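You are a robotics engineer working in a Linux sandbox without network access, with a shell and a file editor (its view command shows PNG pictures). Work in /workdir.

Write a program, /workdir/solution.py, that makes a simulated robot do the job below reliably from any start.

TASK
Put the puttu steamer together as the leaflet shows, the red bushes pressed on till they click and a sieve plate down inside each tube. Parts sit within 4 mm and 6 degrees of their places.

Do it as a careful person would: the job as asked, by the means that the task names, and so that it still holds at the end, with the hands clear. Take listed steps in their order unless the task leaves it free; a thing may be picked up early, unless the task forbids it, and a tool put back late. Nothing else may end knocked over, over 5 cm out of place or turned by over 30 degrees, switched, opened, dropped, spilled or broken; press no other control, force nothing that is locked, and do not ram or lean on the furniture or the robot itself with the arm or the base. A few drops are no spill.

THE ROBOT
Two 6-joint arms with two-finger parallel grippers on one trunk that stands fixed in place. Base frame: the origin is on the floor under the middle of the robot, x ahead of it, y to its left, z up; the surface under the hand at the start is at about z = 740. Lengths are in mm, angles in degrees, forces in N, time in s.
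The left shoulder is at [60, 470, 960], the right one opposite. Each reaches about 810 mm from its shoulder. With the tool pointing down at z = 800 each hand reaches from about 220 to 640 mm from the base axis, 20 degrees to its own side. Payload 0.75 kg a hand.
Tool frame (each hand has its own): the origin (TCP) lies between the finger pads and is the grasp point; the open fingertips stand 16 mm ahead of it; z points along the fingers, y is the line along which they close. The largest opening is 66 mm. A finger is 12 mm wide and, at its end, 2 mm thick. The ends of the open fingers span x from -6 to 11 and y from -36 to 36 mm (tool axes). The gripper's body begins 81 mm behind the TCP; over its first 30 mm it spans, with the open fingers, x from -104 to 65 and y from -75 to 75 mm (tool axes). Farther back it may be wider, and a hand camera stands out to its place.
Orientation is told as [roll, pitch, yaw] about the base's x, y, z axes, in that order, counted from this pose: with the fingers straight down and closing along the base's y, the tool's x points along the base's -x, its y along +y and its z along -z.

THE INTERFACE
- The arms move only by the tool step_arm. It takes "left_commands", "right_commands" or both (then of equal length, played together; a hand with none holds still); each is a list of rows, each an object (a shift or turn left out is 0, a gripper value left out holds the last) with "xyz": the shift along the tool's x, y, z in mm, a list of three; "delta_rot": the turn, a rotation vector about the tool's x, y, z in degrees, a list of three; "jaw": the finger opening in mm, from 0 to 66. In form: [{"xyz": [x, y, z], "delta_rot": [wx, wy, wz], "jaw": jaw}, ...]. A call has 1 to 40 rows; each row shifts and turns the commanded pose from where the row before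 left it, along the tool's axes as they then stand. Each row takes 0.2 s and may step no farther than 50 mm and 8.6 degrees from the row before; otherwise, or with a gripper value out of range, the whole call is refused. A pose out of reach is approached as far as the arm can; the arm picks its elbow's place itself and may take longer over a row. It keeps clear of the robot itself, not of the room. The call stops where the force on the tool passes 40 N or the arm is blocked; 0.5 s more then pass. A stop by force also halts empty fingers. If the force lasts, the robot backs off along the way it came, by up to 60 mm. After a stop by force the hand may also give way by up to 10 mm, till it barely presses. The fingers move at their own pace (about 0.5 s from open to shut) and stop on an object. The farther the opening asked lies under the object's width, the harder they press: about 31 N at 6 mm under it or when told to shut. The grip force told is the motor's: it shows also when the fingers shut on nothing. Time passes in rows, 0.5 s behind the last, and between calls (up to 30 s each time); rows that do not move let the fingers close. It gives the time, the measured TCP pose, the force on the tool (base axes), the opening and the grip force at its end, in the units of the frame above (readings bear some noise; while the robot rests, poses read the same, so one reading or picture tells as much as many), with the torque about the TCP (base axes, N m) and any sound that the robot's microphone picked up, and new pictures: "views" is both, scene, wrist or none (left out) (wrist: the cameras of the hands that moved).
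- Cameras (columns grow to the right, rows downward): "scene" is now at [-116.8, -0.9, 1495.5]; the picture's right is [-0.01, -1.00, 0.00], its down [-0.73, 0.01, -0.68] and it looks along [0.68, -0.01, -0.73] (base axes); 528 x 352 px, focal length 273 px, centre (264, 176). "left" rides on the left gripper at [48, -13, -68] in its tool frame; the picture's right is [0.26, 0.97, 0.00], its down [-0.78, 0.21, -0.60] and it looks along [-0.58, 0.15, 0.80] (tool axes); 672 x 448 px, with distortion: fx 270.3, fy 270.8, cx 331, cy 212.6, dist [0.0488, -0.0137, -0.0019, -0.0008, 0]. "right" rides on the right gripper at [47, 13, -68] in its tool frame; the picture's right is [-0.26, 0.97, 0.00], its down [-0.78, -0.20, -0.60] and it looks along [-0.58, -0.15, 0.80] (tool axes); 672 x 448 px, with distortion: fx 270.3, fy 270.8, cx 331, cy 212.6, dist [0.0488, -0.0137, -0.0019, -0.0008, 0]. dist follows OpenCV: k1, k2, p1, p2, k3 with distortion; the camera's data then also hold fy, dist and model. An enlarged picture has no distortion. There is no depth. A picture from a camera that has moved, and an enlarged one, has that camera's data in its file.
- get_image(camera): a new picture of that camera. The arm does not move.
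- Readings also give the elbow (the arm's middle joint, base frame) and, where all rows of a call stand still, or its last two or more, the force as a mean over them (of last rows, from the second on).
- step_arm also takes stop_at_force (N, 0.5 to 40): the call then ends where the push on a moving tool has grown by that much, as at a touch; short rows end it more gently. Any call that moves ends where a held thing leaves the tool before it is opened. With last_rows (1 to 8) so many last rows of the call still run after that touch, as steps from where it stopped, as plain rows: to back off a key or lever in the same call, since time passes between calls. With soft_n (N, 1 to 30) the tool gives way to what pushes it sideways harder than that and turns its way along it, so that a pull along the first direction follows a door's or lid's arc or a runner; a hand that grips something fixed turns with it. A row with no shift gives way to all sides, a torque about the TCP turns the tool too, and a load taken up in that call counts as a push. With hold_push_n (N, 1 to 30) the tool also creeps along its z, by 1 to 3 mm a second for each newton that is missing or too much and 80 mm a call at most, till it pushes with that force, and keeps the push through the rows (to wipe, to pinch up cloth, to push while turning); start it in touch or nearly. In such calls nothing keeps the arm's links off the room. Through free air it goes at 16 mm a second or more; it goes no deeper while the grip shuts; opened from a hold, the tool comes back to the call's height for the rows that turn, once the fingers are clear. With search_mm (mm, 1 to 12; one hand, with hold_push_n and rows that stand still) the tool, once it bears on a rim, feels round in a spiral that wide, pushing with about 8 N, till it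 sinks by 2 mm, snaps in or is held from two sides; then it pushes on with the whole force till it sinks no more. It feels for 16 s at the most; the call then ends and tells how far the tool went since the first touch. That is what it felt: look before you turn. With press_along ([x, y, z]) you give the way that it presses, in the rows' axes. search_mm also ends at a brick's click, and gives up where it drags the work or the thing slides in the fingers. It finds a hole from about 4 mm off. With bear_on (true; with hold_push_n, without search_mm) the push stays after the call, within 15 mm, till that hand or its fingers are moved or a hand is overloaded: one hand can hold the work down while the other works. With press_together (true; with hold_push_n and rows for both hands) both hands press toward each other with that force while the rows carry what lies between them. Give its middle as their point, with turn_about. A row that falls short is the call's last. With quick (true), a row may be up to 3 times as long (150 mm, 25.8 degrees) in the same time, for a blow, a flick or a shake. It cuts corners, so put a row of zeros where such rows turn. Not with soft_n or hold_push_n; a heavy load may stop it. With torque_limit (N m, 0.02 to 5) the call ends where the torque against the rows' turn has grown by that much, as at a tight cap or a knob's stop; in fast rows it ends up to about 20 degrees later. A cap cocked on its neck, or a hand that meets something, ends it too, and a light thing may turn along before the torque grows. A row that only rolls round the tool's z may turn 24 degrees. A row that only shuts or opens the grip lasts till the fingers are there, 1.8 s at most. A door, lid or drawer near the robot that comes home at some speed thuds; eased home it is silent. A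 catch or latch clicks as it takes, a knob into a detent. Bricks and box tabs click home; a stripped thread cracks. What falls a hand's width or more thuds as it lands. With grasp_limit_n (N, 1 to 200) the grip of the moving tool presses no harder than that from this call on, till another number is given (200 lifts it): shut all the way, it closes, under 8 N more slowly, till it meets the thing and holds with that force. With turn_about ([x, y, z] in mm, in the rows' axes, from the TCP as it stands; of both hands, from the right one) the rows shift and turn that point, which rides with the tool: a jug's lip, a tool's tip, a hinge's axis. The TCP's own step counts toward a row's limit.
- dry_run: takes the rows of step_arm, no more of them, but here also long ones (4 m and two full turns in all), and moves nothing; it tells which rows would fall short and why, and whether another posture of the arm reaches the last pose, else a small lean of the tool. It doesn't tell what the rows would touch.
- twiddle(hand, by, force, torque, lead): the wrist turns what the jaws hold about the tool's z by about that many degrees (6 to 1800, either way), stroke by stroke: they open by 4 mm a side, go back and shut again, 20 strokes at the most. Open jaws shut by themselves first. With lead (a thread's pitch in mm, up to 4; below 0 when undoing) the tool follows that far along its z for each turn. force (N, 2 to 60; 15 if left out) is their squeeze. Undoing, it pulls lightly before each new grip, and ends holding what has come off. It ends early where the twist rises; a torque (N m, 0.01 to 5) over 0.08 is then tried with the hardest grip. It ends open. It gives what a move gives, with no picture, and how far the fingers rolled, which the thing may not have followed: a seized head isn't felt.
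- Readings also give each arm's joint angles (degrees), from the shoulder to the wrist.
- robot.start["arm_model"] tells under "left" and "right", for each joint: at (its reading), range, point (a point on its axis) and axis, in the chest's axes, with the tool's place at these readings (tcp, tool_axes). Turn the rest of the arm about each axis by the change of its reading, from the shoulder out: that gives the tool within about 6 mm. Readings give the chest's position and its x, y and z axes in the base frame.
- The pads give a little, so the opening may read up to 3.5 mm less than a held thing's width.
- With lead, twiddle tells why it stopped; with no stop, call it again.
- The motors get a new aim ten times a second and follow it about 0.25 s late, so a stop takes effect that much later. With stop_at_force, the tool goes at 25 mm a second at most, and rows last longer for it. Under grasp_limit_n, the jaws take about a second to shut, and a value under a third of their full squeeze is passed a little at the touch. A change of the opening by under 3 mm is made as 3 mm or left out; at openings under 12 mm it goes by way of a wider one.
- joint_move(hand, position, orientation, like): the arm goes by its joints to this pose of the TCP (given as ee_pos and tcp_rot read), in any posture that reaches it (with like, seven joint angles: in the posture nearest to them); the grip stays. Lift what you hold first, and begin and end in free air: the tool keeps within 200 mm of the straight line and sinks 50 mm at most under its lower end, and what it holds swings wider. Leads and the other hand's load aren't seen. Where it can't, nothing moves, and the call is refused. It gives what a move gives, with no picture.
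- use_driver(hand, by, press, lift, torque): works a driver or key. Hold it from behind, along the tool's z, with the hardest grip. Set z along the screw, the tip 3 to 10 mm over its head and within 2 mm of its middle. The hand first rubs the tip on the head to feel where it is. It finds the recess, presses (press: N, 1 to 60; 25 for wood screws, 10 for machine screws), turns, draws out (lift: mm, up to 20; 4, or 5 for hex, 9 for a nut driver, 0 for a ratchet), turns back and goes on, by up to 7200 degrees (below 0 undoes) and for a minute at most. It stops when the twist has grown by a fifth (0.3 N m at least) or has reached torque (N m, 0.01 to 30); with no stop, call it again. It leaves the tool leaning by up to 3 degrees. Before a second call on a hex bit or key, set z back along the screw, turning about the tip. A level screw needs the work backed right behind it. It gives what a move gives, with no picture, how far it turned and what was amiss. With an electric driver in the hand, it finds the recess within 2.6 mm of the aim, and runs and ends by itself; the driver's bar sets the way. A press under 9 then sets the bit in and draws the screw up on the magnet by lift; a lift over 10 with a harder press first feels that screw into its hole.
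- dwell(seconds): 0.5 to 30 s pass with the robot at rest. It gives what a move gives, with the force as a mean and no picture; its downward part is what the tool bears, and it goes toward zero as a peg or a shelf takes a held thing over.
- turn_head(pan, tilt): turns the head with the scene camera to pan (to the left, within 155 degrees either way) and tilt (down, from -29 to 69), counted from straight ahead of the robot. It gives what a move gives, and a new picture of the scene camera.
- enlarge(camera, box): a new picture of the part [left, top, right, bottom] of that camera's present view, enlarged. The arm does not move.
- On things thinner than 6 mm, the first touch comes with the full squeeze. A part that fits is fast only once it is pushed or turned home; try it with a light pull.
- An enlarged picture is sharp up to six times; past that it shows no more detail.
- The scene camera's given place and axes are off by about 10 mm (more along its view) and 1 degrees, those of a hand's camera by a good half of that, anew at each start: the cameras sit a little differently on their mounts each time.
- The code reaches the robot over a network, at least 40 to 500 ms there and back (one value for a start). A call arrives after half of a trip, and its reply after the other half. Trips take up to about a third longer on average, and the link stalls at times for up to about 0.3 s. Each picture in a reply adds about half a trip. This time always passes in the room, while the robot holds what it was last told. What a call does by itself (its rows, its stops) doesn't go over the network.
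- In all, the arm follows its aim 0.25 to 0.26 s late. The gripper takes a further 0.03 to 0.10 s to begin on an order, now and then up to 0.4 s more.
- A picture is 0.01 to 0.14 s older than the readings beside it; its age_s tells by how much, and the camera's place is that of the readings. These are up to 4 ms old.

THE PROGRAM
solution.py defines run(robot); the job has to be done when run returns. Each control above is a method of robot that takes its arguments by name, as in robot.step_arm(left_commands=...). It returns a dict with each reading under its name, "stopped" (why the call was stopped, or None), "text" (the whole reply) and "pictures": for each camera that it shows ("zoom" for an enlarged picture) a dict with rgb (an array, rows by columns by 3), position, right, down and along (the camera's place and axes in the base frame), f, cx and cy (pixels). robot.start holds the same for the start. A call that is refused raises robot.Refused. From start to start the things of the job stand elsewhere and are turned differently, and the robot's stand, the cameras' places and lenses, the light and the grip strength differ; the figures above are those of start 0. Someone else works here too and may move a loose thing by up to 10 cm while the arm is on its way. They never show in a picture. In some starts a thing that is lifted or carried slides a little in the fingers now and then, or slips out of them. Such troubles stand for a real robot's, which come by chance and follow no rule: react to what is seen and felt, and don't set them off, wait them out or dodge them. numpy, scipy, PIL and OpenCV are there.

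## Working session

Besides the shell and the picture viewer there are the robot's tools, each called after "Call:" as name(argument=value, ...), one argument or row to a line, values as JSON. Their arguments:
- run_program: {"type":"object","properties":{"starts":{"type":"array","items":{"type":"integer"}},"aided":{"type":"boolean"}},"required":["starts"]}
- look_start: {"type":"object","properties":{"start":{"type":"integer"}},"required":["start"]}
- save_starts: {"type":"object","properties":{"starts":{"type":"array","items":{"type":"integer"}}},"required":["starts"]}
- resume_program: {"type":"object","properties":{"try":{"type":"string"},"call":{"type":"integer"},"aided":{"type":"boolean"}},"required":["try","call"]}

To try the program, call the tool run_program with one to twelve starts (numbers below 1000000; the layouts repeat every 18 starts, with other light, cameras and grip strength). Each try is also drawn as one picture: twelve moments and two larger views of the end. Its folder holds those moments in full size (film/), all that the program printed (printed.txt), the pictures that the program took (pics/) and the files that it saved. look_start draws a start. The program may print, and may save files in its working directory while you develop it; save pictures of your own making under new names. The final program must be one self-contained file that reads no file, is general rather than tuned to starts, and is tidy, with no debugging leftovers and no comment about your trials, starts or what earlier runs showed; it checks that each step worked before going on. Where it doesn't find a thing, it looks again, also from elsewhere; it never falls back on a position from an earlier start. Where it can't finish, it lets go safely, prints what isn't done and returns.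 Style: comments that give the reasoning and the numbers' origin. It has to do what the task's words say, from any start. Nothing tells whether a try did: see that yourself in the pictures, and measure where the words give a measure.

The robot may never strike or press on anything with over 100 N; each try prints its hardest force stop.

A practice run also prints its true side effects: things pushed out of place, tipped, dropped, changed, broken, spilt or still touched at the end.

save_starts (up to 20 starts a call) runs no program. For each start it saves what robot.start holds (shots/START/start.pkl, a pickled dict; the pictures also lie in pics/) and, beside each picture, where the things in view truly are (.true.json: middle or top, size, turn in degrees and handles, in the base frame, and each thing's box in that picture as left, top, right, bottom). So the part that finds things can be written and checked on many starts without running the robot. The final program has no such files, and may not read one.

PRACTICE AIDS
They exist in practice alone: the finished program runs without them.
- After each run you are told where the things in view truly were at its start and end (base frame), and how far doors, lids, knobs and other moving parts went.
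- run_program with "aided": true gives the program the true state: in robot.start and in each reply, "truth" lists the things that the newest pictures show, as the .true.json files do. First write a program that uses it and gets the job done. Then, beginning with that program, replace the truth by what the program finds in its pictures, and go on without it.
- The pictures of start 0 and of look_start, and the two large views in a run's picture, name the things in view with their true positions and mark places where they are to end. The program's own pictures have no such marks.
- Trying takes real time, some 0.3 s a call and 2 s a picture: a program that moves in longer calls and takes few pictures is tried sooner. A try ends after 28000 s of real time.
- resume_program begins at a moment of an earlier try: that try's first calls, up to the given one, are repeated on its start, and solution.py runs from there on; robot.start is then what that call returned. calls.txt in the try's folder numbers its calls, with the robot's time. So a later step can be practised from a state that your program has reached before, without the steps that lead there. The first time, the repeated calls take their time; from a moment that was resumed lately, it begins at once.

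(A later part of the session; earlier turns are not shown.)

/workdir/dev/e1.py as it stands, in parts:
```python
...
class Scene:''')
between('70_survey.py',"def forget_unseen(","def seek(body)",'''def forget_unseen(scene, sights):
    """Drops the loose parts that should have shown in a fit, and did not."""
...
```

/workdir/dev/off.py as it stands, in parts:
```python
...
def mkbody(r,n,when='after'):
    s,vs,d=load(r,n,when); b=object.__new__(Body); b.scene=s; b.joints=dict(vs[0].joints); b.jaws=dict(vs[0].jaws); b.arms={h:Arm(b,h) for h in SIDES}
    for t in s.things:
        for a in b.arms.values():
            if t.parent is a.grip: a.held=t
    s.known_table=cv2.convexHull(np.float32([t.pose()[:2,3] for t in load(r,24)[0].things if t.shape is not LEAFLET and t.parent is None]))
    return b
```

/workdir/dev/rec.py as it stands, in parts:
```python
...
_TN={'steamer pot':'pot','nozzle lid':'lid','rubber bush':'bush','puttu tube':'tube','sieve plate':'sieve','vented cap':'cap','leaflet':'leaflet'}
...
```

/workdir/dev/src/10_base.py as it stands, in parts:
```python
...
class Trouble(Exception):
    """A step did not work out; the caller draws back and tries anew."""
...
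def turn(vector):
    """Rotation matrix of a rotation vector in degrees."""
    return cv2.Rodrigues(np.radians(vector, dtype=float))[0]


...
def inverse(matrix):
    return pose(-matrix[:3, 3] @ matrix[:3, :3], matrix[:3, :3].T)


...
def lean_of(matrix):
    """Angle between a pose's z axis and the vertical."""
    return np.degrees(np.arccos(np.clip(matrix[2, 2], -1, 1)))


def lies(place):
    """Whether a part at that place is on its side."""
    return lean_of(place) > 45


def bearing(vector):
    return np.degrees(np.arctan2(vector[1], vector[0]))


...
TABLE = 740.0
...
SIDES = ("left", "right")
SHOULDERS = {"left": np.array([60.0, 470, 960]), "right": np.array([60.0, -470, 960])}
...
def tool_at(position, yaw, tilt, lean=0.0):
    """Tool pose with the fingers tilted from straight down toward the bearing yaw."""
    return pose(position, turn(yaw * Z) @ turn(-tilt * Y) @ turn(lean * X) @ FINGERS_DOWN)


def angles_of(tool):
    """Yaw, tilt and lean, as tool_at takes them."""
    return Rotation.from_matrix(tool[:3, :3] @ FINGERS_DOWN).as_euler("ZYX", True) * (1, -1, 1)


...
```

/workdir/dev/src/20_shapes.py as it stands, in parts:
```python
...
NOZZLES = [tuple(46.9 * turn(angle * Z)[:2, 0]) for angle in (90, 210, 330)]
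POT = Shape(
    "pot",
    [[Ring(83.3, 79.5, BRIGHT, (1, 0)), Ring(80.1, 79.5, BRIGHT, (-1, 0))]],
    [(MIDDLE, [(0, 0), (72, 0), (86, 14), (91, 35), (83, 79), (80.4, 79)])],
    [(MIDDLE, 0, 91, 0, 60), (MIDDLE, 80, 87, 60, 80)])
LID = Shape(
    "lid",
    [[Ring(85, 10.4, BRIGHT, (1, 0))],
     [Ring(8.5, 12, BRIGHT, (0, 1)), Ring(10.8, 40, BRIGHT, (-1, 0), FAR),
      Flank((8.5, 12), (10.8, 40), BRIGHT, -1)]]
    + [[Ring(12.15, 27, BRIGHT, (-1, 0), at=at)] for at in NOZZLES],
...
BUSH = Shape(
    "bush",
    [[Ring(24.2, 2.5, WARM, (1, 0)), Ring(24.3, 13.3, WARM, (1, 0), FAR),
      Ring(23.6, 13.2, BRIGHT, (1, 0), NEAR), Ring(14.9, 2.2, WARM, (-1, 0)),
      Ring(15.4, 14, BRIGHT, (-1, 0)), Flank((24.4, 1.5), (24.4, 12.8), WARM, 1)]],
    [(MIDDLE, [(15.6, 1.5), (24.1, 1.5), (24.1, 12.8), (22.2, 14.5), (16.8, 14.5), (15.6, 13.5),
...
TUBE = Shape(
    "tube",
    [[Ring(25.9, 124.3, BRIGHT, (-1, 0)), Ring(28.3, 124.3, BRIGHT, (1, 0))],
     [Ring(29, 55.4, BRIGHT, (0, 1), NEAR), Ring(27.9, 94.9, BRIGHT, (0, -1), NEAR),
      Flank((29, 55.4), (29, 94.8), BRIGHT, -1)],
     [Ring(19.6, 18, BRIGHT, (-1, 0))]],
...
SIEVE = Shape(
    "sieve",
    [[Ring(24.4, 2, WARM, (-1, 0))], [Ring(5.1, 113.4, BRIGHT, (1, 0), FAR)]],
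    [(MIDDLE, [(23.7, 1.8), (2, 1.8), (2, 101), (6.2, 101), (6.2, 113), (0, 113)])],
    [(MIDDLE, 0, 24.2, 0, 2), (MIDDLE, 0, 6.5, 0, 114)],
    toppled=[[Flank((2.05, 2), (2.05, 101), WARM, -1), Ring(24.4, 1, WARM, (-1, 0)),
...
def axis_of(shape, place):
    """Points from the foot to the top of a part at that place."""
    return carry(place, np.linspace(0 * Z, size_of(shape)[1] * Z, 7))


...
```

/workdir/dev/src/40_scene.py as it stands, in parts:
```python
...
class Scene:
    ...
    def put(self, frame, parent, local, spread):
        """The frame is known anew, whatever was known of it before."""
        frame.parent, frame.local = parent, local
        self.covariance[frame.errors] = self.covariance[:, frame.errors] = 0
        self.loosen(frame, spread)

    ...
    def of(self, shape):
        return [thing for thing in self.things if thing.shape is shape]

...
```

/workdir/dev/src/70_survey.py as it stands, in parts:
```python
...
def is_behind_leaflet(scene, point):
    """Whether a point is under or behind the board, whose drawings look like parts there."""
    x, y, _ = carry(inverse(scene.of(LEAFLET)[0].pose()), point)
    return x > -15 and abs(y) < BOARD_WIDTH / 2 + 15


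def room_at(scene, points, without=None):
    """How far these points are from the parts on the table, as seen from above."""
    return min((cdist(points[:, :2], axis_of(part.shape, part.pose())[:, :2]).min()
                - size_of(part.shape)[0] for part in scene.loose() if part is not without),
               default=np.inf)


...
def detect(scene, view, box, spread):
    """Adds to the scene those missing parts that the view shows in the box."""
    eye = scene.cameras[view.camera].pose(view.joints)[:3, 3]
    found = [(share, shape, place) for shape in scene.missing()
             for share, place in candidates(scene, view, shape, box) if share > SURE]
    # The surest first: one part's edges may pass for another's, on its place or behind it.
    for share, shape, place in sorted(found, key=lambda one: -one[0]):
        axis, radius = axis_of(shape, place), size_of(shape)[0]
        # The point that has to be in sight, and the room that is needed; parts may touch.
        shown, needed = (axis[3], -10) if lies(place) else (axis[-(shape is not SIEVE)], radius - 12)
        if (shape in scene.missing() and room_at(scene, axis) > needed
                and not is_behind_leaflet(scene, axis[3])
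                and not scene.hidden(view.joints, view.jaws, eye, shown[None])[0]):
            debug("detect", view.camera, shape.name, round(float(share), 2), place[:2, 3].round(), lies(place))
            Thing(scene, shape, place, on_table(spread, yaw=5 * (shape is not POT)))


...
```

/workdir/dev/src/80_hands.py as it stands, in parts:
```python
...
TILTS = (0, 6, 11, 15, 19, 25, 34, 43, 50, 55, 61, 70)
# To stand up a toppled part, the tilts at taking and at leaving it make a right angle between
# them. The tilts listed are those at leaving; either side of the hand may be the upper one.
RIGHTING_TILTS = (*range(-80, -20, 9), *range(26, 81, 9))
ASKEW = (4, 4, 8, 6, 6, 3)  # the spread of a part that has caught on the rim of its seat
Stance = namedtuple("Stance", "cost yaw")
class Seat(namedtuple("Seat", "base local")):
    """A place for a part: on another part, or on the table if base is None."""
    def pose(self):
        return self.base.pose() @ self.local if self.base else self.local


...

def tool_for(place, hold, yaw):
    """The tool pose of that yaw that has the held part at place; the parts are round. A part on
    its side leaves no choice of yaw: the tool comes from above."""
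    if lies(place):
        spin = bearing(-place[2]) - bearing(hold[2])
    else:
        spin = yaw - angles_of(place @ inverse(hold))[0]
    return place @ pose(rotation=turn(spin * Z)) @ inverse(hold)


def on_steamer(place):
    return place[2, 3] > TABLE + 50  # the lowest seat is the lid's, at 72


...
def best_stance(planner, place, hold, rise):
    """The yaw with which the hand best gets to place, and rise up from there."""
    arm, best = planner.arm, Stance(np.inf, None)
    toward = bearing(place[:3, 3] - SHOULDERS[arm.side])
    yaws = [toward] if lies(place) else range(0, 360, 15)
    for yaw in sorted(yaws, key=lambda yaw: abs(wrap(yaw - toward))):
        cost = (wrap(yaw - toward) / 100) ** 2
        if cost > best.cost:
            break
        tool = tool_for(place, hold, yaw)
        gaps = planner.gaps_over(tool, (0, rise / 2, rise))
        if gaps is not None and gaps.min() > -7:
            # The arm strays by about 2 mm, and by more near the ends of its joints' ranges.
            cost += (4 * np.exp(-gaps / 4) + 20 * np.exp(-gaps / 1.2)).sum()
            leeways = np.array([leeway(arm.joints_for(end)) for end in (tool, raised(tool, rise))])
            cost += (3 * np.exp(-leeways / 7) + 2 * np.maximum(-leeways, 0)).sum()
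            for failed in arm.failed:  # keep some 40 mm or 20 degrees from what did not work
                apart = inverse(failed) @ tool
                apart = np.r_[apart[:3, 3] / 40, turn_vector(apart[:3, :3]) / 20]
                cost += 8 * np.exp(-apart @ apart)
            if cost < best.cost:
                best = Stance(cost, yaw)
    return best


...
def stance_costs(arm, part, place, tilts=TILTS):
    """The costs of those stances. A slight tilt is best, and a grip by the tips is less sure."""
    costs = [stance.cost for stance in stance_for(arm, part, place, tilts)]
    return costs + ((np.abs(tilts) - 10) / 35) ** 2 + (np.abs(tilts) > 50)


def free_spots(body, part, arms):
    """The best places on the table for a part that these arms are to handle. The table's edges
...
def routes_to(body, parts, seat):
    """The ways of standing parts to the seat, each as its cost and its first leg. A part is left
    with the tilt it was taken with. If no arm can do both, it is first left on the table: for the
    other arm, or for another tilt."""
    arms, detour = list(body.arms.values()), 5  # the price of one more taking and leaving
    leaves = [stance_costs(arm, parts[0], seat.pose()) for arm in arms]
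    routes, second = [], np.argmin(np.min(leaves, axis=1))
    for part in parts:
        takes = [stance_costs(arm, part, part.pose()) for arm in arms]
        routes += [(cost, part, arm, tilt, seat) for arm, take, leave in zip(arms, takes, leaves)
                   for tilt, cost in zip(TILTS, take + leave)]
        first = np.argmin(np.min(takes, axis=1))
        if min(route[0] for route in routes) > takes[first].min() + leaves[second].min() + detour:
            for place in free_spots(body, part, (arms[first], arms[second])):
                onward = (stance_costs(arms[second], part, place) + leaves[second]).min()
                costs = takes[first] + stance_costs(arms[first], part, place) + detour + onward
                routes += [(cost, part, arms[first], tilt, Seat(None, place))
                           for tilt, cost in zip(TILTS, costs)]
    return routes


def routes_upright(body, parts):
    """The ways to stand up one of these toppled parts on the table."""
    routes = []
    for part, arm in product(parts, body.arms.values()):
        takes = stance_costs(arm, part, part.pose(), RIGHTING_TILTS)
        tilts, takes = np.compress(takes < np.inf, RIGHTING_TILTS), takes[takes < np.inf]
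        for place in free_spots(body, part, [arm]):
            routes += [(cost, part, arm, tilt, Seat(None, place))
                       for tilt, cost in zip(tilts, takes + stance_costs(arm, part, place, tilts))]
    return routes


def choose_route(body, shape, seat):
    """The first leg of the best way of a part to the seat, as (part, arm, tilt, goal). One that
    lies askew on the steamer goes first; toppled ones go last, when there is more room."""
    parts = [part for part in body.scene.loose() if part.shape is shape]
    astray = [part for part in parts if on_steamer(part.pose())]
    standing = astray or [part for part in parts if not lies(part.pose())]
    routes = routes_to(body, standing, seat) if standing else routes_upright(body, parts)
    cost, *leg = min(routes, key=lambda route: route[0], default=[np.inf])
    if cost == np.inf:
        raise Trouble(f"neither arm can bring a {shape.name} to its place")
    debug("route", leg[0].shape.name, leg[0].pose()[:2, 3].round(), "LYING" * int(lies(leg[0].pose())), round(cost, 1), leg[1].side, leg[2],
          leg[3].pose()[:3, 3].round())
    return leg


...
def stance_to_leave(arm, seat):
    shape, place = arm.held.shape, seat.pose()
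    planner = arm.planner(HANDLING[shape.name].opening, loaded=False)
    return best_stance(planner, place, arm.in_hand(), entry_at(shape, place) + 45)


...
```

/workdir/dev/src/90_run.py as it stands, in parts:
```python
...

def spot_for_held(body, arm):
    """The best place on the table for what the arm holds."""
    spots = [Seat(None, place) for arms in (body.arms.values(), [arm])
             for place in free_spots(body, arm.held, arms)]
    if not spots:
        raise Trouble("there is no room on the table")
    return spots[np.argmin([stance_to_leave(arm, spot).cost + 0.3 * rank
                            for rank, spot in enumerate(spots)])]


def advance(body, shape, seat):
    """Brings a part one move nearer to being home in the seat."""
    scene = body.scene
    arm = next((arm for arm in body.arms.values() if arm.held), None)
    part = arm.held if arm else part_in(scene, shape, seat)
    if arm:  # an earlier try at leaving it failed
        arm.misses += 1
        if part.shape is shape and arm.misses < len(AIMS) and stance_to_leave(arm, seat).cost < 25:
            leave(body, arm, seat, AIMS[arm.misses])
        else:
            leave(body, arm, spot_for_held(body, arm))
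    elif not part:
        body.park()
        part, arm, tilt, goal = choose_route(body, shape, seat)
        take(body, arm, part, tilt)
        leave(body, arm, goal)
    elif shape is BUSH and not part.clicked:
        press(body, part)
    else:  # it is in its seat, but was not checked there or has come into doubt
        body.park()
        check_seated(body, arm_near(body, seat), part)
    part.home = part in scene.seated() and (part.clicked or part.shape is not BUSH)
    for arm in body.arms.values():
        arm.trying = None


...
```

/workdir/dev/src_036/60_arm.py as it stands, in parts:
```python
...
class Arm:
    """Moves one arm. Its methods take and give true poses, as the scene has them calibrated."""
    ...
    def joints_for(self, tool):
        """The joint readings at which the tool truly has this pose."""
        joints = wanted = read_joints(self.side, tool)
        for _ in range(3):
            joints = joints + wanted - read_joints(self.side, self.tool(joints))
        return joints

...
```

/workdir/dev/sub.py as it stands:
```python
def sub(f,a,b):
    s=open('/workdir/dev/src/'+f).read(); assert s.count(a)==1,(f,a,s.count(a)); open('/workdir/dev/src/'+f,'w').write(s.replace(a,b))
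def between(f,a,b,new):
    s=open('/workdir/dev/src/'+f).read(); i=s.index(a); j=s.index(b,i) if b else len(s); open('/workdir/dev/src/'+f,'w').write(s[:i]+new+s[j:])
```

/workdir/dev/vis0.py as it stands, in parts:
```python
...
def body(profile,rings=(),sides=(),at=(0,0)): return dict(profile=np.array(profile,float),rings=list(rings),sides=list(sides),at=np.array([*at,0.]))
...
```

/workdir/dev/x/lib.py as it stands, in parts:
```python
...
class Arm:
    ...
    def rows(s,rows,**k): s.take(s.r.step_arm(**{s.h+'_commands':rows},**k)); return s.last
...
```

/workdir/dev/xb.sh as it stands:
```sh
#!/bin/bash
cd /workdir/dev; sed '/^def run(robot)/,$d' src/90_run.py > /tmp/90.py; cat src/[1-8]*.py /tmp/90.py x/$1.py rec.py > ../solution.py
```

```bash
cd /workdir/dev; ls ../runs | tail -20; cat x/lying_data.py | head -40; grep -n "route\|FORCED\|TROUBLE\|truth" ../runs/036_start9/debug.txt | cut -c1-220 | head -50
```

```text
032_start12
033_start12
034_start19
034_start21
034_start27
034_start30
034_start34
034_start41
035_start11
035_start2
035_start34
035_start41
035_start6
035_start8
036_start0
036_start3
036_start34
036_start4
036_start41
036_start9
exec(open('/workdir/dev/off.py').read())
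cases=[('036_start34',TUBE,(599,178,768)),('036_start34',SIEVE,(483,641,755)),('036_start4',TUBE,(269,-96,767)),('036_start4',TUBE,(492,-47,768)),('036_start9',TUBE,(376,-156,768)),('035_start34',TUBE,(462,-77,768)),('036_start3',SIEVE,(533,-322,755)),('036_start0',SIEVE,(343,-244,755))]
out=[]
for r,sh,p in cases:
    p=np.array(p,float); vs=[]; head=False
    for n in range(nfits(r),max(nfits(r)-(60 if r!='036_start3' else 200),0),-1):
        d=pickle.load(open(f'{rundir(r)}/fit{n:03d}.pkl','rb')); w=d['views'][0]
        big=len(w['png'])>9e5
        if w['camera']=='scene' and (head or not big): continue
        if not big and not any(np.linalg.norm(np.array(t['centre'])-p)<4 for t in d['truth']): continue
        if any(w['n']==x[1]['n'] for x in vs): continue
        s=mkscene(d['after']); v=mkview(w); eye=s.cameras[v.camera].pose(v.joints); c=carry(inverse(eye),p); px=v.project(c)
        if c[2]<20 or c[2]>500 and not big or not ((px>40)&(px<v.size-40)).all() or s.hidden(v.joints,v.jaws,eye[:3,3],p[None])[0] and not big: continue
        head|=big; vs.append((d['after'],w))
        if len(vs)>=6 and head: break
    print(r,sh.name,len(vs),head); out.append((r,sh.name,p,vs))
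pickle.dump(out,open('/workdir/dev/lying.pkl','wb'))
15:[147] route lid [453. 508.] 0.3 left 0 [418. 198. 812.]
19:[180] FORCED SLIP at rise up lid 26
20:[182] TROUBLE the lid slipped out of the fingers
22:[199] truth []
23:[199] route lid [453. 507.] 0.5 left 0 [418. 198. 812.]
29:[245] FORCED SLIP lid [-0.51  0.52 26.16]
30:[247] TROUBLE the lid slipped out of the fingers
33:[271] truth []
36:[276] route bush [266. 110.] 4.6 left 0 [459. 220. 824.]
40:[305] FORCED SLIP at rise up bush 30
41:[307] TROUBLE the bush slipped out of the fingers
43:[324] truth []
44:[324] route bush [266. 109.] 5.5 left 6 [459. 220. 824.]
59:[421] route bush [250. 262.] 7.2 left 6 [415. 151. 823.]
74:[518] route bush [242. 539.] 14.8 left 19 [377. 224. 823.]
80:[563] FORCED SLIP bush [ 0.53  0.99 25.83]
81:[565] TROUBLE the bush slipped out of the fingers
84:[589] truth []
91:[620] route tube [316.   4.] 0.0 left 11 [459. 221. 822.]
100:[698] route tube [ 450. -126.] 3.4 left 43 [415. 152. 822.]
106:[741] TROUBLE the left arm stopped: stopped in row 6 (left hand): the held thing left the tool; the commanded pose is now the measured one
108:[845] truth [('tube', [376.0, -156.0, 768.0], 90)]
110:[946] truth [('tube', [376.0, -156.0, 768.0], 90)]
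```

```bash
cd /workdir/dev; cat > x/right.py <<'E'
exec(open('/workdir/dev/off.py').read())
import time
rng=np.random.default_rng(int(sys.argv[1]))
def debug(*a): pass
for r in sys.argv[2:]:
  for shape in (TUBE,SIEVE):
    for k in range(6):
        b=mkbody(r,26); s=b.scene
        lid=s.of(LID)[0]; pot=s.of(POT)[0]
        # assemble up to that stage
        s.put(lid,pot,pose((0,0,72)),np.zeros(6))
        for at,bu in zip(NOZZLES,s.of(BUSH)): s.put(bu,lid,pose((*at,12)),np.zeros(6))
        n=3 if shape is SIEVE else 2
        for t,bu in list(zip(s.of(TUBE),s.of(BUSH)))[:n]: s.put(t,bu,pose(),np.zeros(6))
        if shape is SIEVE:
            for v,t in list(zip(s.of(SIEVE),s.of(TUBE)))[:2]: s.put(v,t,pose((0,0,20)),np.zeros(6))
        part=s.of(shape)[2]
        b.joints={h:b.arms[h].joints_for(tool_at((250,0.96*SHOULDERS[h][1],1130),0,0)) for h in SIDES}
        while 1:
            p=np.array([rng.uniform(240,620),rng.uniform(-300,560),TABLE]); yaw=rng.uniform(0,360)
            pl=pose(p,turn(yaw*Z))@shape.rest
            if room_at(s,axis_of(shape,pl),part)>28 and not is_behind_leaflet(s,p): break
        s.put(part,None,pl,np.zeros(6))
        t=time.process_time(); R=routes_upright(b,[part]); 
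        best=min(R,key=lambda x:x[0],default=None)
        takes={h:np.round(stance_costs(b.arms[h],part,pl,RIGHTING_TILTS),0) for h in SIDES}
        print(r,shape.name,p[:2].round(),'axis',round(bearing(pl[:,2])),'room',round(room_at(s,axis_of(shape,pl),part)),'->',None if best is None else (round(best[0],1),best[2].side,best[3],best[4].local[:2,3]),'takes',{h:float(takes[h].min()) for h in SIDES},'cpu',round(time.process_time()-t))
E
OMP_NUM_THREADS=1 python3 x/right.py 0 036_start9 036_start4 2>&1 | cut -c1-200 > /tmp/r0.txt & OMP_NUM_THREADS=1 python3 x/right.py 1 036_start34 036_start3 2>&1 | cut -c1-200 > /tmp/r1.txt; wait; cat /tmp/r0.txt /tmp/r1.txt
```

```text
036_start9 tube [246. 399.] axis -31 room 115 -> None takes {'left': inf, 'right': inf} cpu 0
036_start9 tube [595. 402.] axis 1 room 143 -> None takes {'left': inf, 'right': inf} cpu 0
036_start9 tube [ 566. -271.] axis -97 room 42 -> None takes {'left': inf, 'right': inf} cpu 0
036_start9 tube [307. 442.] axis -165 room 174 -> None takes {'left': inf, 'right': inf} cpu 0
036_start9 tube [354.  64.] axis 10 room 32 -> None takes {'left': inf, 'right': inf} cpu 0
036_start9 tube [287. 277.] axis -127 room 61 -> None takes {'left': inf, 'right': inf} cpu 0
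036_start9 sieve [474.  30.] axis -1 room 76 -> None takes {'left': inf, 'right': inf} cpu 0
036_start9 sieve [613. 290.] axis -126 room 77 -> None takes {'left': inf, 'right': inf} cpu 0
036_start9 sieve [502.  34.] axis 49 room 80 -> None takes {'left': inf, 'right': inf} cpu 0
036_start9 sieve [425. 465.] axis -24 room 161 -> None takes {'left': inf, 'right': inf} cpu 0
036_start9 sieve [466.  -9.] axis 141 room 80 -> None takes {'left': inf, 'right': inf} cpu 0
036_start9 sieve [ 578. -105.] axis -136 room 47 -> None takes {'left': inf, 'right': inf} cpu 0
036_start4 tube [272. 416.] axis -77 room 229 -> (np.float64(2.9), 'left', np.int64(44), array([300., 240.])) takes {'left': 1.0, 'right': inf} cpu 6
036_start4 tube [331. 454.] axis 21 room 307 -> (np.float64(3.0), 'left', np.int64(44), array([300., 240.])) takes {'left': 1.0, 'right': inf} cpu 6
036_start4 tube [316. 510.] axis 131 room 333 -> (np.float64(17.4), 'left', np.int64(-80), array([270., 240.])) takes {'left': 11.0, 'right': inf} cpu 3
036_start4 tube [280. 241.] axis -26 room 83 -> (np.float64(9.9), 'left', np.int64(62), array([300., 240.])) takes {'left': 4.0, 'right': inf} cpu 4
036_start4 tube [407. 521.] axis 180 room 390 -> (np.float64(14.7), 'left', np.int64(-80), array([270., 240.])) takes {'left': 8.0, 'right': inf} cpu 4
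036_start4 tube [402. 233.] axis -2 room 105 -> (np.float64(8.0), 'left', np.int64(62), array([300., 240.])) takes {'left': 4.0, 'right': inf} cpu 4
036_start4 sieve [601.  96.] axis -87 room 169 -> None takes {'left': inf, 'right': inf} cpu 0
036_start4 sieve [398. 332.] axis -104 room 149 -> (np.float64(15.6), 'left', np.int64(-71), array([270., 360.])) takes {'left': 9.0, 'right': inf} cpu 3
036_start4 sieve [ 594. -201.] axis -98 room 163 -> (np.float64(11.6), 'right', np.int64(53), array([ 510., -180.])) takes {'left': inf, 'right': 9.0} cpu 2
036_start4 sieve [592. 532.] axis 5 room 433 -> None takes {'left': inf, 'right': inf} cpu 0
036_start4 sieve [568. 544.] axis -15 room 455 -> None takes {'left': inf, 'right': inf} cpu 0
036_start4 sieve [297. 536.] axis -40 room 370 -> (np.float64(12.3), 'left', np.int64(53), array([270., 210.])) takes {'left': 9.0, 'right': inf} cpu 4
036_start34 tube [434. 517.] axis 52 room 320 -> (np.float64(3.3), 'left', np.int64(44), array([360., 210.])) takes {'left': 2.0, 'right': inf} cpu 5
036_start34 tube [250. 348.] axis -166 room 257 -> None takes {'left': inf, 'right': inf} cpu 0
036_start34 tube [365. 378.] axis 109 room 183 -> (np.float64(4.9), 'left', np.int64(44), array([360., 210.])) takes {'left': 3.0, 'right': inf} cpu 5
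036_start34 tube [ 412. -185.] axis 145 room 32 -> (np.float64(81.8), 'right', np.int64(53), array([ 540., -180.])) takes {'left': 112.0, 'right': 79.0} cpu 6
036_start34 tube [605. 323.] axis -165 room 150 -> (np.float64(1.8), 'left', np.int64(-35), array([360., 360.])) takes {'left': 1.0, 'right': inf} cpu 5
036_start34 tube [ 345. -162.] axis -11 room 34 -> (np.float64(32.9), 'right', np.int64(53), array([ 540., -180.])) takes {'left': inf, 'right': 30.0} cpu 4
036_start34 sieve [ 436. -200.] axis -136 room 50 -> (np.float64(23.8), 'right', np.int64(-80), array([ 300., -180.])) takes {'left': inf, 'right': 18.0} cpu 2
036_start34 sieve [535. 227.] axis -30 room 63 -> None takes {'left': inf, 'right': inf} cpu 0
036_start34 sieve [255. 155.] axis 165 room 112 -> None takes {'left': inf, 'right': inf} cpu 0
036_start34 sieve [264. 252.] axis -53 room 153 -> (np.float64(14.0), 'left', np.int64(71), array([330., 150.])) takes {'left': 9.0, 'right': inf} cpu 2
036_start34 sieve [296. 405.] axis -114 room 271 -> (np.float64(68.7), 'left', np.int64(-80), array([360., 210.])) takes {'left': 62.0, 'right': inf} cpu 2
036_start34 sieve [ 539. -135.] axis -71 room 63 -> (np.float64(13.4), 'right', np.int64(62), array([ 300., -180.])) takes {'left': inf, 'right': 9.0} cpu 4
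036_start3 tube [567. 454.] axis 170 room 328 -> None takes {'left': inf, 'right': inf} cpu 0
036_start3 tube [514. 419.] axis 101 room 237 -> None takes {'left': inf, 'right': inf} cpu 0
036_start3 tube [322. 250.] axis -70 room 36 -> None takes {'left': inf, 'right': inf} cpu 1
036_start3 tube [580.  64.] axis -148 room 67 -> (np.float64(1241.0), 'right', np.int64(-53), array([ 270., -150.])) takes {'left': inf, 'right': 1238.0} cpu 1
036_start3 tube [249. 279.] axis -29 room 103 -> None takes {'left': inf, 'right': inf} cpu 1
036_start3 tube [554. 462.] axis -122 room 280 -> None takes {'left': inf, 'right': inf} cpu 1
036_start3 sieve [333. 361.] axis 76 room 154 -> None takes {'left': inf, 'right': inf} cpu 0
036_start3 sieve [242. -74.] axis 152 room 96 -> None takes {'left': inf, 'right': inf} cpu 1
036_start3 sieve [280. 245.] axis 137 room 57 -> None takes {'left': inf, 'right': inf} cpu 0
036_start3 sieve [516. 262.] axis 155 room 146 -> None takes {'left': inf, 'right': inf} cpu 0
036_start3 sieve [570. 244.] axis -68 room 159 -> None takes {'left': inf, 'right': inf} cpu 0
036_start3 sieve [619. -91.] axis 92 room 100 -> None takes {'left': inf, 'right': inf} cpu 0
```

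```bash
cd /workdir/dev; python3 - <<'E'
exec(open('sub.py').read())
between('src/80_hands.py','def routes_upright(','def choose_route(','''def routes_upright(body, parts):
    """The ways to stand up one of these toppled parts on the table. One that lies badly for that
    is first laid elsewhere, with its top toward the arm."""
    routes = []
    for part, arm in product(parts, body.arms.values()):
        takes = stance_costs(arm, part, part.pose(), TOPPLED_TILTS)
        tilts, takes = np.compress(takes < np.inf, TOPPLED_TILTS), takes[takes < np.inf]
        for place in free_spots(body, part, [arm]) if len(tilts) else ():
            toward = bearing(SHOULDERS[arm.side] - place[:3, 3])
            laid = place @ pose(rotation=turn(toward * Z)) @ part.shape.rest
            again = stance_costs(arm, part, laid, [53]) + stance_costs(arm, part, place, [53])
            for goal, onward in ((place, 0), (laid, DETOUR + again[0])):
                costs = takes + stance_costs(arm, part, goal, tilts) + onward
                routes += [(cost, part, arm, tilt, Seat(None, goal))
                           for tilt, cost in zip(tilts, costs)]
    return routes


''')
sub('src/80_hands.py','''# To stand up a toppled part, the tilts at taking and at leaving it make a right angle between
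# them. The tilts listed are those at leaving; either side of the hand may be the upper one.
RIGHTING_TILTS = (*range(-80, -20, 9), *range(26, 81, 9))
''','''# A tilt counts from the part's axis, so at 90 the fingers point straight down at a toppled part.
# Either side of the hand may be the upper one.
TOPPLED_TILTS = (*range(-143, -20, 9), *range(26, 144, 9))
DETOUR = 5  # the cost of one more taking and leaving
''')
sub('src/80_hands.py','''    arms, detour = list(body.arms.values()), 5  # the price of one more taking and leaving
''','''    arms = list(body.arms.values())
''')
sub('src/80_hands.py','.min() + detour:','.min() + DETOUR:')
sub('src/80_hands.py','place) + detour + onward','place) + DETOUR + onward')
sub('src/80_hands.py','''    return costs + ((np.abs(tilts) - 10) / 35) ** 2 + (np.abs(tilts) > 50)''','''    return costs + ((np.abs(np.abs(tilts) - lean_of(place)) - 10) / 35) ** 2 + (np.abs(tilts) > 50)''')
E
sed -i 's/b=mkbody(r,26); s=b.scene/b=mkbody(r,26); s=b.scene; s.wanted=()/; s/RIGHTING_TILTS/TOPPLED_TILTS/; s/(round(best\[0\],1),best\[2\].side,best\[3\],best\[4\].local\[:2,3\])/(float(round(best[0],1)),best[2].side,int(best[3]),best[4].local[:2,3].round(),"LAY"*int(lies(best[4].local)))/' x/right.py
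OMP_NUM_THREADS=1 python3 x/right.py 0 036_start9 036_start4 2>&1 | cut -c1-200 > /tmp/r0.txt & OMP_NUM_THREADS=1 python3 x/right.py 1 036_start34 036_start3 2>&1 | cut -c1-200 > /tmp/r1.txt; wait; cat /tmp/r0.txt /tmp/r1.txt | sed 's/036_start//; s/array//'
```

```text
Traceback (most recent call last):
  File "/workdir/dev/x/right.py", line 26, in <module>
    takes={h:np.round(stance_costs(b.arms[h],part,pl,TOPPLED_TILTS),0) for h in SIDES}
                                                     ^^^^^^^^^^^^^
NameError: name 'TOPPLED_TILTS' is not defined
Traceback (most recent call last):
  File "/workdir/dev/x/right.py", line 26, in <module>
    takes={h:np.round(stance_costs(b.arms[h],part,pl,TOPPLED_TILTS),0) for h in SIDES}
                                                     ^^^^^^^^^^^^^
NameError: name 'TOPPLED_TILTS' is not definedTraceback (most recent call last):
  File "<stdin>", line 2, in <module>
  File "<string>", line 4, in between
FileNotFoundError: [Errno 2] No such file or directory: '/workdir/dev/src/src/80_hands.py'
```

```bash
cd /workdir/dev; cat sub.py; python3 - <<'E'
exec(open('sub.py').read())
between('80_hands.py','def routes_upright(','def choose_route(','''def routes_upright(body, parts):
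    """The ways to stand up one of these toppled parts on the table. One that lies badly for that
    is first laid elsewhere, with its top toward the arm."""
    routes = []
    for part, arm in product(parts, body.arms.values()):
        takes = stance_costs(arm, part, part.pose(), TOPPLED_TILTS)
        tilts, takes = np.compress(takes < np.inf, TOPPLED_TILTS), takes[takes < np.inf]
        for place in free_spots(body, part, [arm]) if len(tilts) else ():
            toward = bearing(SHOULDERS[arm.side] - place[:3, 3])
            laid = place @ pose(rotation=turn(toward * Z)) @ part.shape.rest
            again = stance_costs(arm, part, laid, [53]) + stance_costs(arm, part, place, [53])
            for goal, onward in ((place, 0), (laid, DETOUR + again[0])):
                costs = takes + stance_costs(arm, part, goal, tilts) + onward
                routes += [(cost, part, arm, tilt, Seat(None, goal))
                           for tilt, cost in zip(tilts, costs)]
    return routes


''')
sub('80_hands.py','''# To stand up a toppled part, the tilts at taking and at leaving it make a right angle between
# them. The tilts listed are those at leaving; either side of the hand may be the upper one.
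RIGHTING_TILTS = (*range(-80, -20, 9), *range(26, 81, 9))
''','''# A tilt counts from the part's axis, so at 90 the fingers point straight down at a toppled part.
# Either side of the hand may be the upper one.
TOPPLED_TILTS = (*range(-143, -20, 9), *range(26, 144, 9))
DETOUR = 5  # the cost of one more taking and leaving
''')
sub('80_hands.py','''    arms, detour = list(body.arms.values()), 5  # the price of one more taking and leaving
''','''    arms = list(body.arms.values())
''')
sub('80_hands.py','.min() + detour:','.min() + DETOUR:')
sub('80_hands.py','place) + detour + onward','place) + DETOUR + onward')
sub('80_hands.py','''    return costs + ((np.abs(tilts) - 10) / 35) ** 2 + (np.abs(tilts) > 50)''','''    return costs + ((np.abs(np.abs(tilts) - lean_of(place)) - 10) / 35) ** 2 + (np.abs(tilts) > 50)''')
E
OMP_NUM_THREADS=1 python3 x/right.py 0 036_start9 036_start4 2>&1 | cut -c1-200 > /tmp/r0.txt & OMP_NUM_THREADS=1 python3 x/right.py 1 036_start34 036_start3 2>&1 | cut -c1-200 > /tmp/r1.txt; wait; cat /tmp/r0.txt /tmp/r1.txt | sed 's/036_start//; s/array//'
```

```text
def sub(f,a,b):
    s=open('/workdir/dev/src/'+f).read(); assert s.count(a)==1,(f,a,s.count(a)); open('/workdir/dev/src/'+f,'w').write(s.replace(a,b))
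def between(f,a,b,new):
    s=open('/workdir/dev/src/'+f).read(); i=s.index(a); j=s.index(b,i) if b else len(s); open('/workdir/dev/src/'+f,'w').write(s[:i]+new+s[j:])
9 tube [246. 399.] axis -31 room 115 -> (9.3, 'left', 71, ([270.,  30.]), '') takes {'left': 2.0, 'right': inf} cpu 4
9 tube [595. 402.] axis 1 room 143 -> None takes {'left': inf, 'right': inf} cpu 0
9 tube [ 566. -271.] axis -97 room 42 -> (3.1, 'right', 44, ([360., -30.]), '') takes {'left': inf, 'right': 2.0} cpu 6
9 tube [307. 442.] axis -165 room 174 -> (38.6, 'left', 98, ([270., 330.]), '') takes {'left': 2.0, 'right': inf} cpu 4
9 tube [354.  64.] axis 10 room 32 -> (inf, 'left', -143, ([270.,  30.]), '') takes {'left': 120.0, 'right': 121.0} cpu 3
9 tube [287. 277.] axis -127 room 61 -> (10.1, 'left', -80, ([270., 330.]), '') takes {'left': 2.0, 'right': inf} cpu 5
9 sieve [474.  30.] axis -1 room 76 -> (inf, 'left', -143, ([270.,   0.]), '') takes {'left': 7.0, 'right': inf} cpu 2
9 sieve [613. 290.] axis -126 room 77 -> (15.9, 'left', -80, ([270., 330.]), '') takes {'left': 4.0, 'right': inf} cpu 4
9 sieve [502.  34.] axis 49 room 80 -> (inf, 'right', 143, ([ 270., -120.]), '') takes {'left': inf, 'right': 17.0} cpu 0
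9 sieve [425. 465.] axis -24 room 161 -> (11.8, 'left', 62, ([270.,   0.]), '') takes {'left': 4.0, 'right': inf} cpu 7
9 sieve [466.  -9.] axis 141 room 80 -> (18.2, 'left', -80, ([270., 330.]), '') takes {'left': 5.0, 'right': inf} cpu 3
9 sieve [ 578. -105.] axis -136 room 47 -> (12.3, 'right', -80, ([ 300., -150.]), '') takes {'left': inf, 'right': 5.0} cpu 4
4 tube [272. 416.] axis -77 room 229 -> (3.0, 'left', 44, ([300., 240.]), '') takes {'left': 1.0, 'right': inf} cpu 9
4 tube [331. 454.] axis 21 room 307 -> (3.1, 'left', 44, ([300., 240.]), '') takes {'left': 1.0, 'right': inf} cpu 8
4 tube [316. 510.] axis 131 room 333 -> (13.4, 'left', -80, ([270., 240.]), '') takes {'left': 2.0, 'right': inf} cpu 6
4 tube [280. 241.] axis -26 room 83 -> (7.4, 'left', 71, ([300., 240.]), '') takes {'left': 1.0, 'right': inf} cpu 5
4 tube [407. 521.] axis 180 room 390 -> (10.7, 'left', -80, ([270., 240.]), '') takes {'left': 1.0, 'right': inf} cpu 5
4 tube [402. 233.] axis -2 room 105 -> (6.1, 'left', 62, ([300., 240.]), '') takes {'left': 1.0, 'right': inf} cpu 6
4 sieve [601.  96.] axis -87 room 169 -> None takes {'left': inf, 'right': inf} cpu 0
4 sieve [398. 332.] axis -104 room 149 -> (12.3, 'left', -80, ([270., 210.]), '') takes {'left': 4.0, 'right': inf} cpu 6
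4 sieve [ 594. -201.] axis -98 room 163 -> (10.5, 'right', 71, ([ 510., -180.]), '') takes {'left': inf, 'right': 4.0} cpu 3
4 sieve [592. 532.] axis 5 room 433 -> (23.6, 'left', 107, ([270., 210.]), '') takes {'left': 5.0, 'right': inf} cpu 2
4 sieve [568. 544.] axis -15 room 455 -> (17.3, 'left', 98, ([270., 210.]), '') takes {'left': 4.0, 'right': inf} cpu 4
4 sieve [297. 536.] axis -40 room 370 -> (11.8, 'left', 62, ([270., 210.]), '') takes {'left': 5.0, 'right': inf} cpu 7
34 tube [434. 517.] axis 52 room 320 -> (3.4, 'left', 44, ([360., 210.]), '') takes {'left': 1.0, 'right': inf} cpu 7
34 tube [250. 348.] axis -166 room 257 -> (438.2, 'left', 107, ([360., 210.]), '') takes {'left': 12.0, 'right': inf} cpu 2
34 tube [365. 378.] axis 109 room 183 -> (5.0, 'left', 44, ([360., 210.]), '') takes {'left': 1.0, 'right': inf} cpu 7
34 tube [ 412. -185.] axis 145 room 32 -> (62.3, 'right', 89, ([ 540., -180.]), '') takes {'left': 111.0, 'right': 46.0} cpu 8
34 tube [605. 323.] axis -165 room 150 -> (2.9, 'left', -35, ([360., 360.]), '') takes {'left': 1.0, 'right': inf} cpu 6
34 tube [ 345. -162.] axis -11 room 34 -> (32.0, 'right', 53, ([ 540., -180.]), '') takes {'left': inf, 'right': 29.0} cpu 6
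34 sieve [ 436. -200.] axis -136 room 50 -> (19.9, 'right', -80, ([ 300., -180.]), '') takes {'left': inf, 'right': 4.0} cpu 5
34 sieve [535. 227.] axis -30 room 63 -> (20.0, 'left', 98, ([330., 150.]), '') takes {'left': 7.0, 'right': inf} cpu 2
34 sieve [255. 155.] axis 165 room 112 -> (inf, 'left', -143, ([330., 150.]), '') takes {'left': 7.0, 'right': inf} cpu 2
34 sieve [264. 252.] axis -53 room 153 -> (11.2, 'left', 71, ([330., 150.]), '') takes {'left': 4.0, 'right': inf} cpu 4
34 sieve [296. 405.] axis -114 room 271 -> (17.8, 'left', 89, ([330., 150.]), '') takes {'left': 9.0, 'right': inf} cpu 5
34 sieve [ 539. -135.] axis -71 room 63 -> (11.5, 'right', 71, ([ 300., -180.]), '') takes {'left': inf, 'right': 4.0} cpu 6
3 tube [567. 454.] axis 170 room 328 -> None takes {'left': inf, 'right': inf} cpu 0
3 tube [514. 419.] axis 101 room 237 -> None takes {'left': inf, 'right': inf} cpu 0
3 tube [322. 250.] axis -70 room 36 -> None takes {'left': inf, 'right': inf} cpu 0
3 tube [580.  64.] axis -148 room 67 -> (1240.1, 'right', -53, ([ 270., -150.]), '') takes {'left': inf, 'right': 1237.0} cpu 1
3 tube [249. 279.] axis -29 room 103 -> None takes {'left': inf, 'right': inf} cpu 0
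3 tube [554. 462.] axis -122 room 280 -> None takes {'left': inf, 'right': inf} cpu 0
3 sieve [333. 361.] axis 76 room 154 -> None takes {'left': inf, 'right': inf} cpu 0
3 sieve [242. -74.] axis 152 room 96 -> (inf, 'right', -143, ([ 270., -270.]), '') takes {'left': inf, 'right': 7.0} cpu 2
3 sieve [280. 245.] axis 137 room 57 -> None takes {'left': inf, 'right': inf} cpu 0
3 sieve [516. 262.] axis 155 room 146 -> None takes {'left': inf, 'right': inf} cpu 0
3 sieve [570. 244.] axis -68 room 159 -> None takes {'left': inf, 'right': inf} cpu 0
3 sieve [619. -91.] axis 92 room 100 -> None takes {'left': inf, 'right': inf} cpu 0
```

```bash
cd /workdir/dev; python3 - <<'E'
exec(open('sub.py').read())
between('80_hands.py','def routes_upright(','def choose_route(','''def routes_upright(body, parts):
    """The ways to stand up one of these toppled parts on the table. One that lies badly for that
    is first laid elsewhere, with its top away from the arm or to a side."""
    routes = []
    for part, arm in product(parts, body.arms.values()):
        takes = stance_costs(arm, part, part.pose(), TOPPLED_TILTS)
        tilts, takes = np.compress(takes < np.inf, TOPPLED_TILTS), takes[takes < np.inf]
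        for place in free_spots(body, part, [arm]) if len(tilts) else ():
            goals, stand = [(place, 0)], stance_costs(arm, part, place, [44, 62])
            for angle in bearing(place[:3, 3] - SHOULDERS[arm.side]) + np.array([-70, 0, 70]):
                laid = place @ pose(rotation=turn(angle * Z)) @ part.shape.rest
                goals.append((laid, DETOUR + min(stance_costs(arm, part, laid, [44, 62]) + stand)))
            for goal, onward in goals:
                costs = takes + stance_costs(arm, part, goal, tilts) + onward
                routes += [(cost, part, arm, tilt, Seat(None, goal))
                           for tilt, cost in zip(tilts, costs)]
    return routes


''')
sub('80_hands.py','(*range(-143, -20, 9), *range(26, 144, 9))','(*range(-125, -20, 9), *range(26, 117, 9))')
E
sed -i 's/s.wanted=()/s.wanted=(); b.arms["left"].held=b.arms["right"].held=None/' x/right.py
OMP_NUM_THREADS=1 python3 x/right.py 0 036_start9 036_start4 2>&1 | cut -c1-200 > /tmp/r0.txt & OMP_NUM_THREADS=1 python3 x/right.py 1 036_start34 036_start3 2>&1 | cut -c1-200 > /tmp/r1.txt; wait; cat /tmp/r0.txt /tmp/r1.txt | sed 's/036_start//; s/array//; s/takes//; s/left/L/g; s/right/R/g' | tr -d "'"
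```

```text
9 tube [246. 399.] axis -31 room 115 -> (9.3, L, 71, ([270.,  30.]), )  {L: 2.0, R: inf} cpu 7
9 tube [595. 402.] axis 1 room 143 -> None  {L: inf, R: inf} cpu 0
9 tube [ 566. -271.] axis -97 room 42 -> (3.1, R, 44, ([360., -30.]), )  {L: inf, R: 2.0} cpu 10
9 tube [307. 442.] axis -165 room 174 -> (18.5, L, -98, ([208.,  24.]), LAY)  {L: 2.0, R: inf} cpu 8
9 tube [354.  64.] axis 10 room 32 -> (4459.4, R, -125, ([ 336., -150.]), LAY)  {L: 4450.0, R: 4450.0} cpu 4
9 tube [287. 277.] axis -127 room 61 -> (10.1, L, -80, ([270., 330.]), )  {L: 2.0, R: inf} cpu 10
9 sieve [474.  30.] axis -1 room 76 -> (65.1, L, -125, ([271., 446.]), LAY)  {L: 7.0, R: inf} cpu 2
9 sieve [613. 290.] axis -126 room 77 -> (15.9, L, -80, ([270., 330.]), )  {L: 4.0, R: inf} cpu 8
9 sieve [502.  34.] axis 49 room 80 -> None  {L: inf, R: inf} cpu 0
9 sieve [425. 465.] axis -24 room 161 -> (11.8, L, 62, ([270.,   0.]), )  {L: 4.0, R: inf} cpu 12
9 sieve [466.  -9.] axis 141 room 80 -> (18.2, L, -80, ([270., 330.]), )  {L: 5.0, R: inf} cpu 6
9 sieve [ 578. -105.] axis -136 room 47 -> (12.3, R, -80, ([ 300., -150.]), )  {L: inf, R: 5.0} cpu 8
4 tube [272. 416.] axis -77 room 229 -> (3.0, L, 44, ([300., 240.]), )  {L: 1.0, R: inf} cpu 16
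4 tube [331. 454.] axis 21 room 307 -> (3.1, L, 44, ([300., 240.]), )  {L: 1.0, R: inf} cpu 15
4 tube [316. 510.] axis 131 room 333 -> (12.0, L, -116, ([244., 213.]), LAY)  {L: 2.0, R: inf} cpu 11
4 tube [280. 241.] axis -26 room 83 -> (7.4, L, 71, ([300., 240.]), )  {L: 1.0, R: inf} cpu 13
4 tube [407. 521.] axis 180 room 390 -> (10.7, L, -80, ([270., 240.]), )  {L: 1.0, R: inf} cpu 14
4 tube [402. 233.] axis -2 room 105 -> (6.1, L, 62, ([300., 240.]), )  {L: 1.0, R: inf} cpu 13
4 sieve [601.  96.] axis -87 room 169 -> None  {L: inf, R: inf} cpu 0
4 sieve [398. 332.] axis -104 room 149 -> (12.3, L, -80, ([270., 210.]), )  {L: 4.0, R: inf} cpu 11
4 sieve [ 594. -201.] axis -98 room 163 -> (10.5, R, 71, ([ 510., -180.]), )  {L: inf, R: 4.0} cpu 7
4 sieve [592. 532.] axis 5 room 433 -> (23.6, L, 107, ([270., 210.]), )  {L: 5.0, R: inf} cpu 4
4 sieve [568. 544.] axis -15 room 455 -> (17.3, L, 98, ([270., 210.]), )  {L: 4.0, R: inf} cpu 7
4 sieve [297. 536.] axis -40 room 370 -> (11.8, L, 62, ([270., 210.]), )  {L: 5.0, R: inf} cpu 13
34 tube [434. 517.] axis 52 room 320 -> (3.4, L, 44, ([360., 210.]), )  {L: 1.0, R: inf} cpu 12
34 tube [250. 348.] axis -166 room 257 -> (21.4, L, 116, ([306., 180.]), LAY)  {L: 12.0, R: inf} cpu 4
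34 tube [365. 378.] axis 109 room 183 -> (5.0, L, 44, ([360., 210.]), )  {L: 1.0, R: inf} cpu 12
34 tube [ 412. -185.] axis 145 room 32 -> (62.3, R, 89, ([ 540., -180.]), )  {L: 111.0, R: 56.0} cpu 16
34 tube [605. 323.] axis -165 room 150 -> (2.9, L, -35, ([360., 360.]), )  {L: 1.0, R: inf} cpu 12
34 tube [ 345. -162.] axis -11 room 34 -> (32.0, R, 53, ([ 540., -180.]), )  {L: inf, R: 29.0} cpu 11
34 sieve [ 436. -200.] axis -136 room 50 -> (19.9, R, -80, ([ 300., -180.]), )  {L: inf, R: 4.0} cpu 9
34 sieve [535. 227.] axis -30 room 63 -> (20.0, L, 98, ([330., 150.]), )  {L: 7.0, R: inf} cpu 3
34 sieve [255. 155.] axis 165 room 112 -> (29.9, L, -125, ([358., 199.]), LAY)  {L: 8.0, R: inf} cpu 3
34 sieve [264. 252.] axis -53 room 153 -> (11.2, L, 71, ([330., 150.]), )  {L: 4.0, R: inf} cpu 7
34 sieve [296. 405.] axis -114 room 271 -> (17.8, L, 89, ([330., 150.]), )  {L: 9.0, R: inf} cpu 8
34 sieve [ 539. -135.] axis -71 room 63 -> (11.5, R, 71, ([ 300., -180.]), )  {L: inf, R: 4.0} cpu 11
3 tube [567. 454.] axis 170 room 328 -> (7.5, L, -80, ([270., 240.]), )  {L: 1.0, R: inf} cpu 13
3 tube [514. 419.] axis 101 room 237 -> (2.3, L, -44, ([270., 390.]), )  {L: 1.0, R: inf} cpu 15
3 tube [322. 250.] axis -70 room 36 -> (12.4, L, -98, ([213., 216.]), LAY)  {L: 2.0, R: inf} cpu 6
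3 tube [580.  64.] axis -148 room 67 -> (1240.1, R, -53, ([ 270., -150.]), )  {L: inf, R: 1237.0} cpu 2
3 tube [249. 279.] axis -29 room 103 -> (6.1, L, 62, ([270., 240.]), )  {L: 1.0, R: inf} cpu 13
3 tube [554. 462.] axis -122 room 280 -> (2.4, L, -44, ([270., 390.]), )  {L: 1.0, R: inf} cpu 14
3 sieve [333. 361.] axis 76 room 154 -> (12.1, L, 53, ([270., 240.]), )  {L: 5.0, R: inf} cpu 13
3 sieve [242. -74.] axis 152 room 96 -> (818.7, L, 116, ([218., 219.]), LAY)  {L: 795.0, R: 13.0} cpu 6
3 sieve [280. 245.] axis 137 room 57 -> (27.4, L, -107, ([218., 219.]), LAY)  {L: 5.0, R: inf} cpu 4
3 sieve [516. 262.] axis 155 room 146 -> (15.2, L, -80, ([270., 240.]), )  {L: 4.0, R: inf} cpu 6
3 sieve [570. 244.] axis -68 room 159 -> None  {L: inf, R: inf} cpu 0
3 sieve [619. -91.] axis 92 room 100 -> None  {L: inf, R: inf} cpu 0
```

```bash
cd /workdir/dev; python3 - <<'E'
exec(open('sub.py').read())
between('80_hands.py','def tool_for(','def on_steamer(','''def tool_for(place, hold, yaw):
    """The tool pose of that yaw that has the held part at place; the parts are round. For a part
    on its side, yaw is the turn about its axis, from the pose that comes from above."""
    if lies(place):
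        spin = yaw + bearing(-place[2]) - bearing(hold[2])
    else:
        spin = yaw - angles_of(place @ inverse(hold))[0]
    return place @ pose(rotation=turn(spin * Z)) @ inverse(hold)


''')
sub('80_hands.py','''    toward = bearing(place[:3, 3] - SHOULDERS[arm.side])
    yaws = [toward] if lies(place) else range(0, 360, 15)
''','''    toward, yaws = bearing(place[:3, 3] - SHOULDERS[arm.side]), range(0, 360, 15)
    if lies(place):
        toward, yaws = 0, range(-30, 31, 15)
''')
between('80_hands.py','def routes_upright(','def choose_route(','''def laid_at(arm, shape, place):
    """Poses on its side at that place, from which the arm may stand up a tall part: those with
    its top away from the arm or to a side."""
    away = bearing(place[:3, 3] - SHOULDERS[arm.side])
    return [place @ pose(rotation=turn((away + angle) * Z)) @ shape.rest
            for angle in (-70, 0, 70) if shape.toppled]


def routes_upright(body, parts):
    """The ways to stand up one of these toppled parts on the table. One that lies badly for that
    is first laid elsewhere."""
    routes, easy_tilts = [], (44, 62)
    for part, arm in product(parts, body.arms.values()):
        takes = stance_costs(arm, part, part.pose(), TOPPLED_TILTS)
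        tilts, takes = np.compress(takes < np.inf, TOPPLED_TILTS), takes[takes < np.inf]
        for place in free_spots(body, part, [arm]) if len(tilts) else ():
            stand = stance_costs(arm, part, place, easy_tilts)
            goals = [(laid, DETOUR + min(stance_costs(arm, part, laid, easy_tilts) + stand))
                     for laid in laid_at(arm, part.shape, place)]
            for goal, onward in [(place, 0), *goals]:
                costs = takes + stance_costs(arm, part, goal, tilts) + onward
                routes += [(cost, part, arm, tilt, Seat(None, goal))
                           for tilt, cost in zip(tilts, costs)]
    return routes


''')
between('90_run.py','def spot_for_held(','def advance(','''def spot_for_held(body, arm):
    """The best place on the table for what the arm holds; on its side only if need be."""
    places = [place for arms in (body.arms.values(), [arm])
              for place in free_spots(body, arm.held, arms)]
    if not places:
        raise Trouble("there is no room on the table")
    places += [laid for place in places for laid in laid_at(arm, arm.held.shape, place)]
    spots = [Seat(None, place) for place in places]
    return spots[np.argmin([stance_to_leave(arm, spot).cost + 0.3 * rank + 25 * lies(spot.local)
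                            for rank, spot in enumerate(spots)])]


''')
sub('70_survey.py','''        # The point that has to be in sight, and the room that is needed; parts may touch.
        shown, needed = (axis[3], -10) if lies(place) else (axis[-(shape is not SIEVE)], radius - 12)
''','''        # The point that has to be in sight, and the room that is needed; parts may touch.
        shown, needed = axis[0 if shape is SIEVE else -1], radius - 12
        if lies(place):
            shown, needed = axis[3], -10
''')
sub('80_hands.py','''    return costs + ((np.abs(np.abs(tilts) - lean_of(place)) - 10) / 35) ** 2 + (np.abs(tilts) > 50)''','''    slants = np.abs(np.abs(tilts) - lean_of(place))
    return costs + ((slants - 10) / 35) ** 2 + (np.abs(tilts) > 50)''')
E
cat > topple.py <<'E'


# ---- forced slips on the way
_rng=np.random.default_rng(); _S={'on':False,'count':{}}
_leave0=leave
def leave(body,arm,seat,aside=(0,0)):
    name=arm.held.shape.name; c=_S['count']
    if name in('tube','sieve') and not lies(arm.held.pose(body.joints)) and c.get(name,0)<3 and not c.get('lay'+name) and seat.base:
        c[name]=c.get(name,0)+1; _S['on']=True
    try: _leave0(body,arm,seat,aside)
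    finally: _S['on']=False
_play0=Arm.play
def _play(arm,rows,**k):
    if _S['on'] and arm.held and len(rows)>4:
        _S['on']=False; n=int(_rng.uniform(0.05,0.4)*len(rows)); rows=rows[:n+3]; rows[n]={**rows[n],'jaw':min(66,arm.body.jaws[arm.side]+8)}; debug('FORCED SLIP on the way',arm.held.shape.name,n)
    return _play0(arm,rows,**k)
Arm.play=_play
_seek0=seek
def seek(body):
    r=_seek0(body); T=[(_TN.get(x['name']),np.round(x['centre']).tolist(),x.get('tilt')) for x in _R.truth if (x.get('tilt') or 0)>1]; debug('truth',T)
    for n,_,t in T:
        if t>45: _S['count']['lay'+n]=1
    return r
E
./build.sh topple; awk 'length>100' src/*.py | grep -v debug
```

```text
(no output)
```

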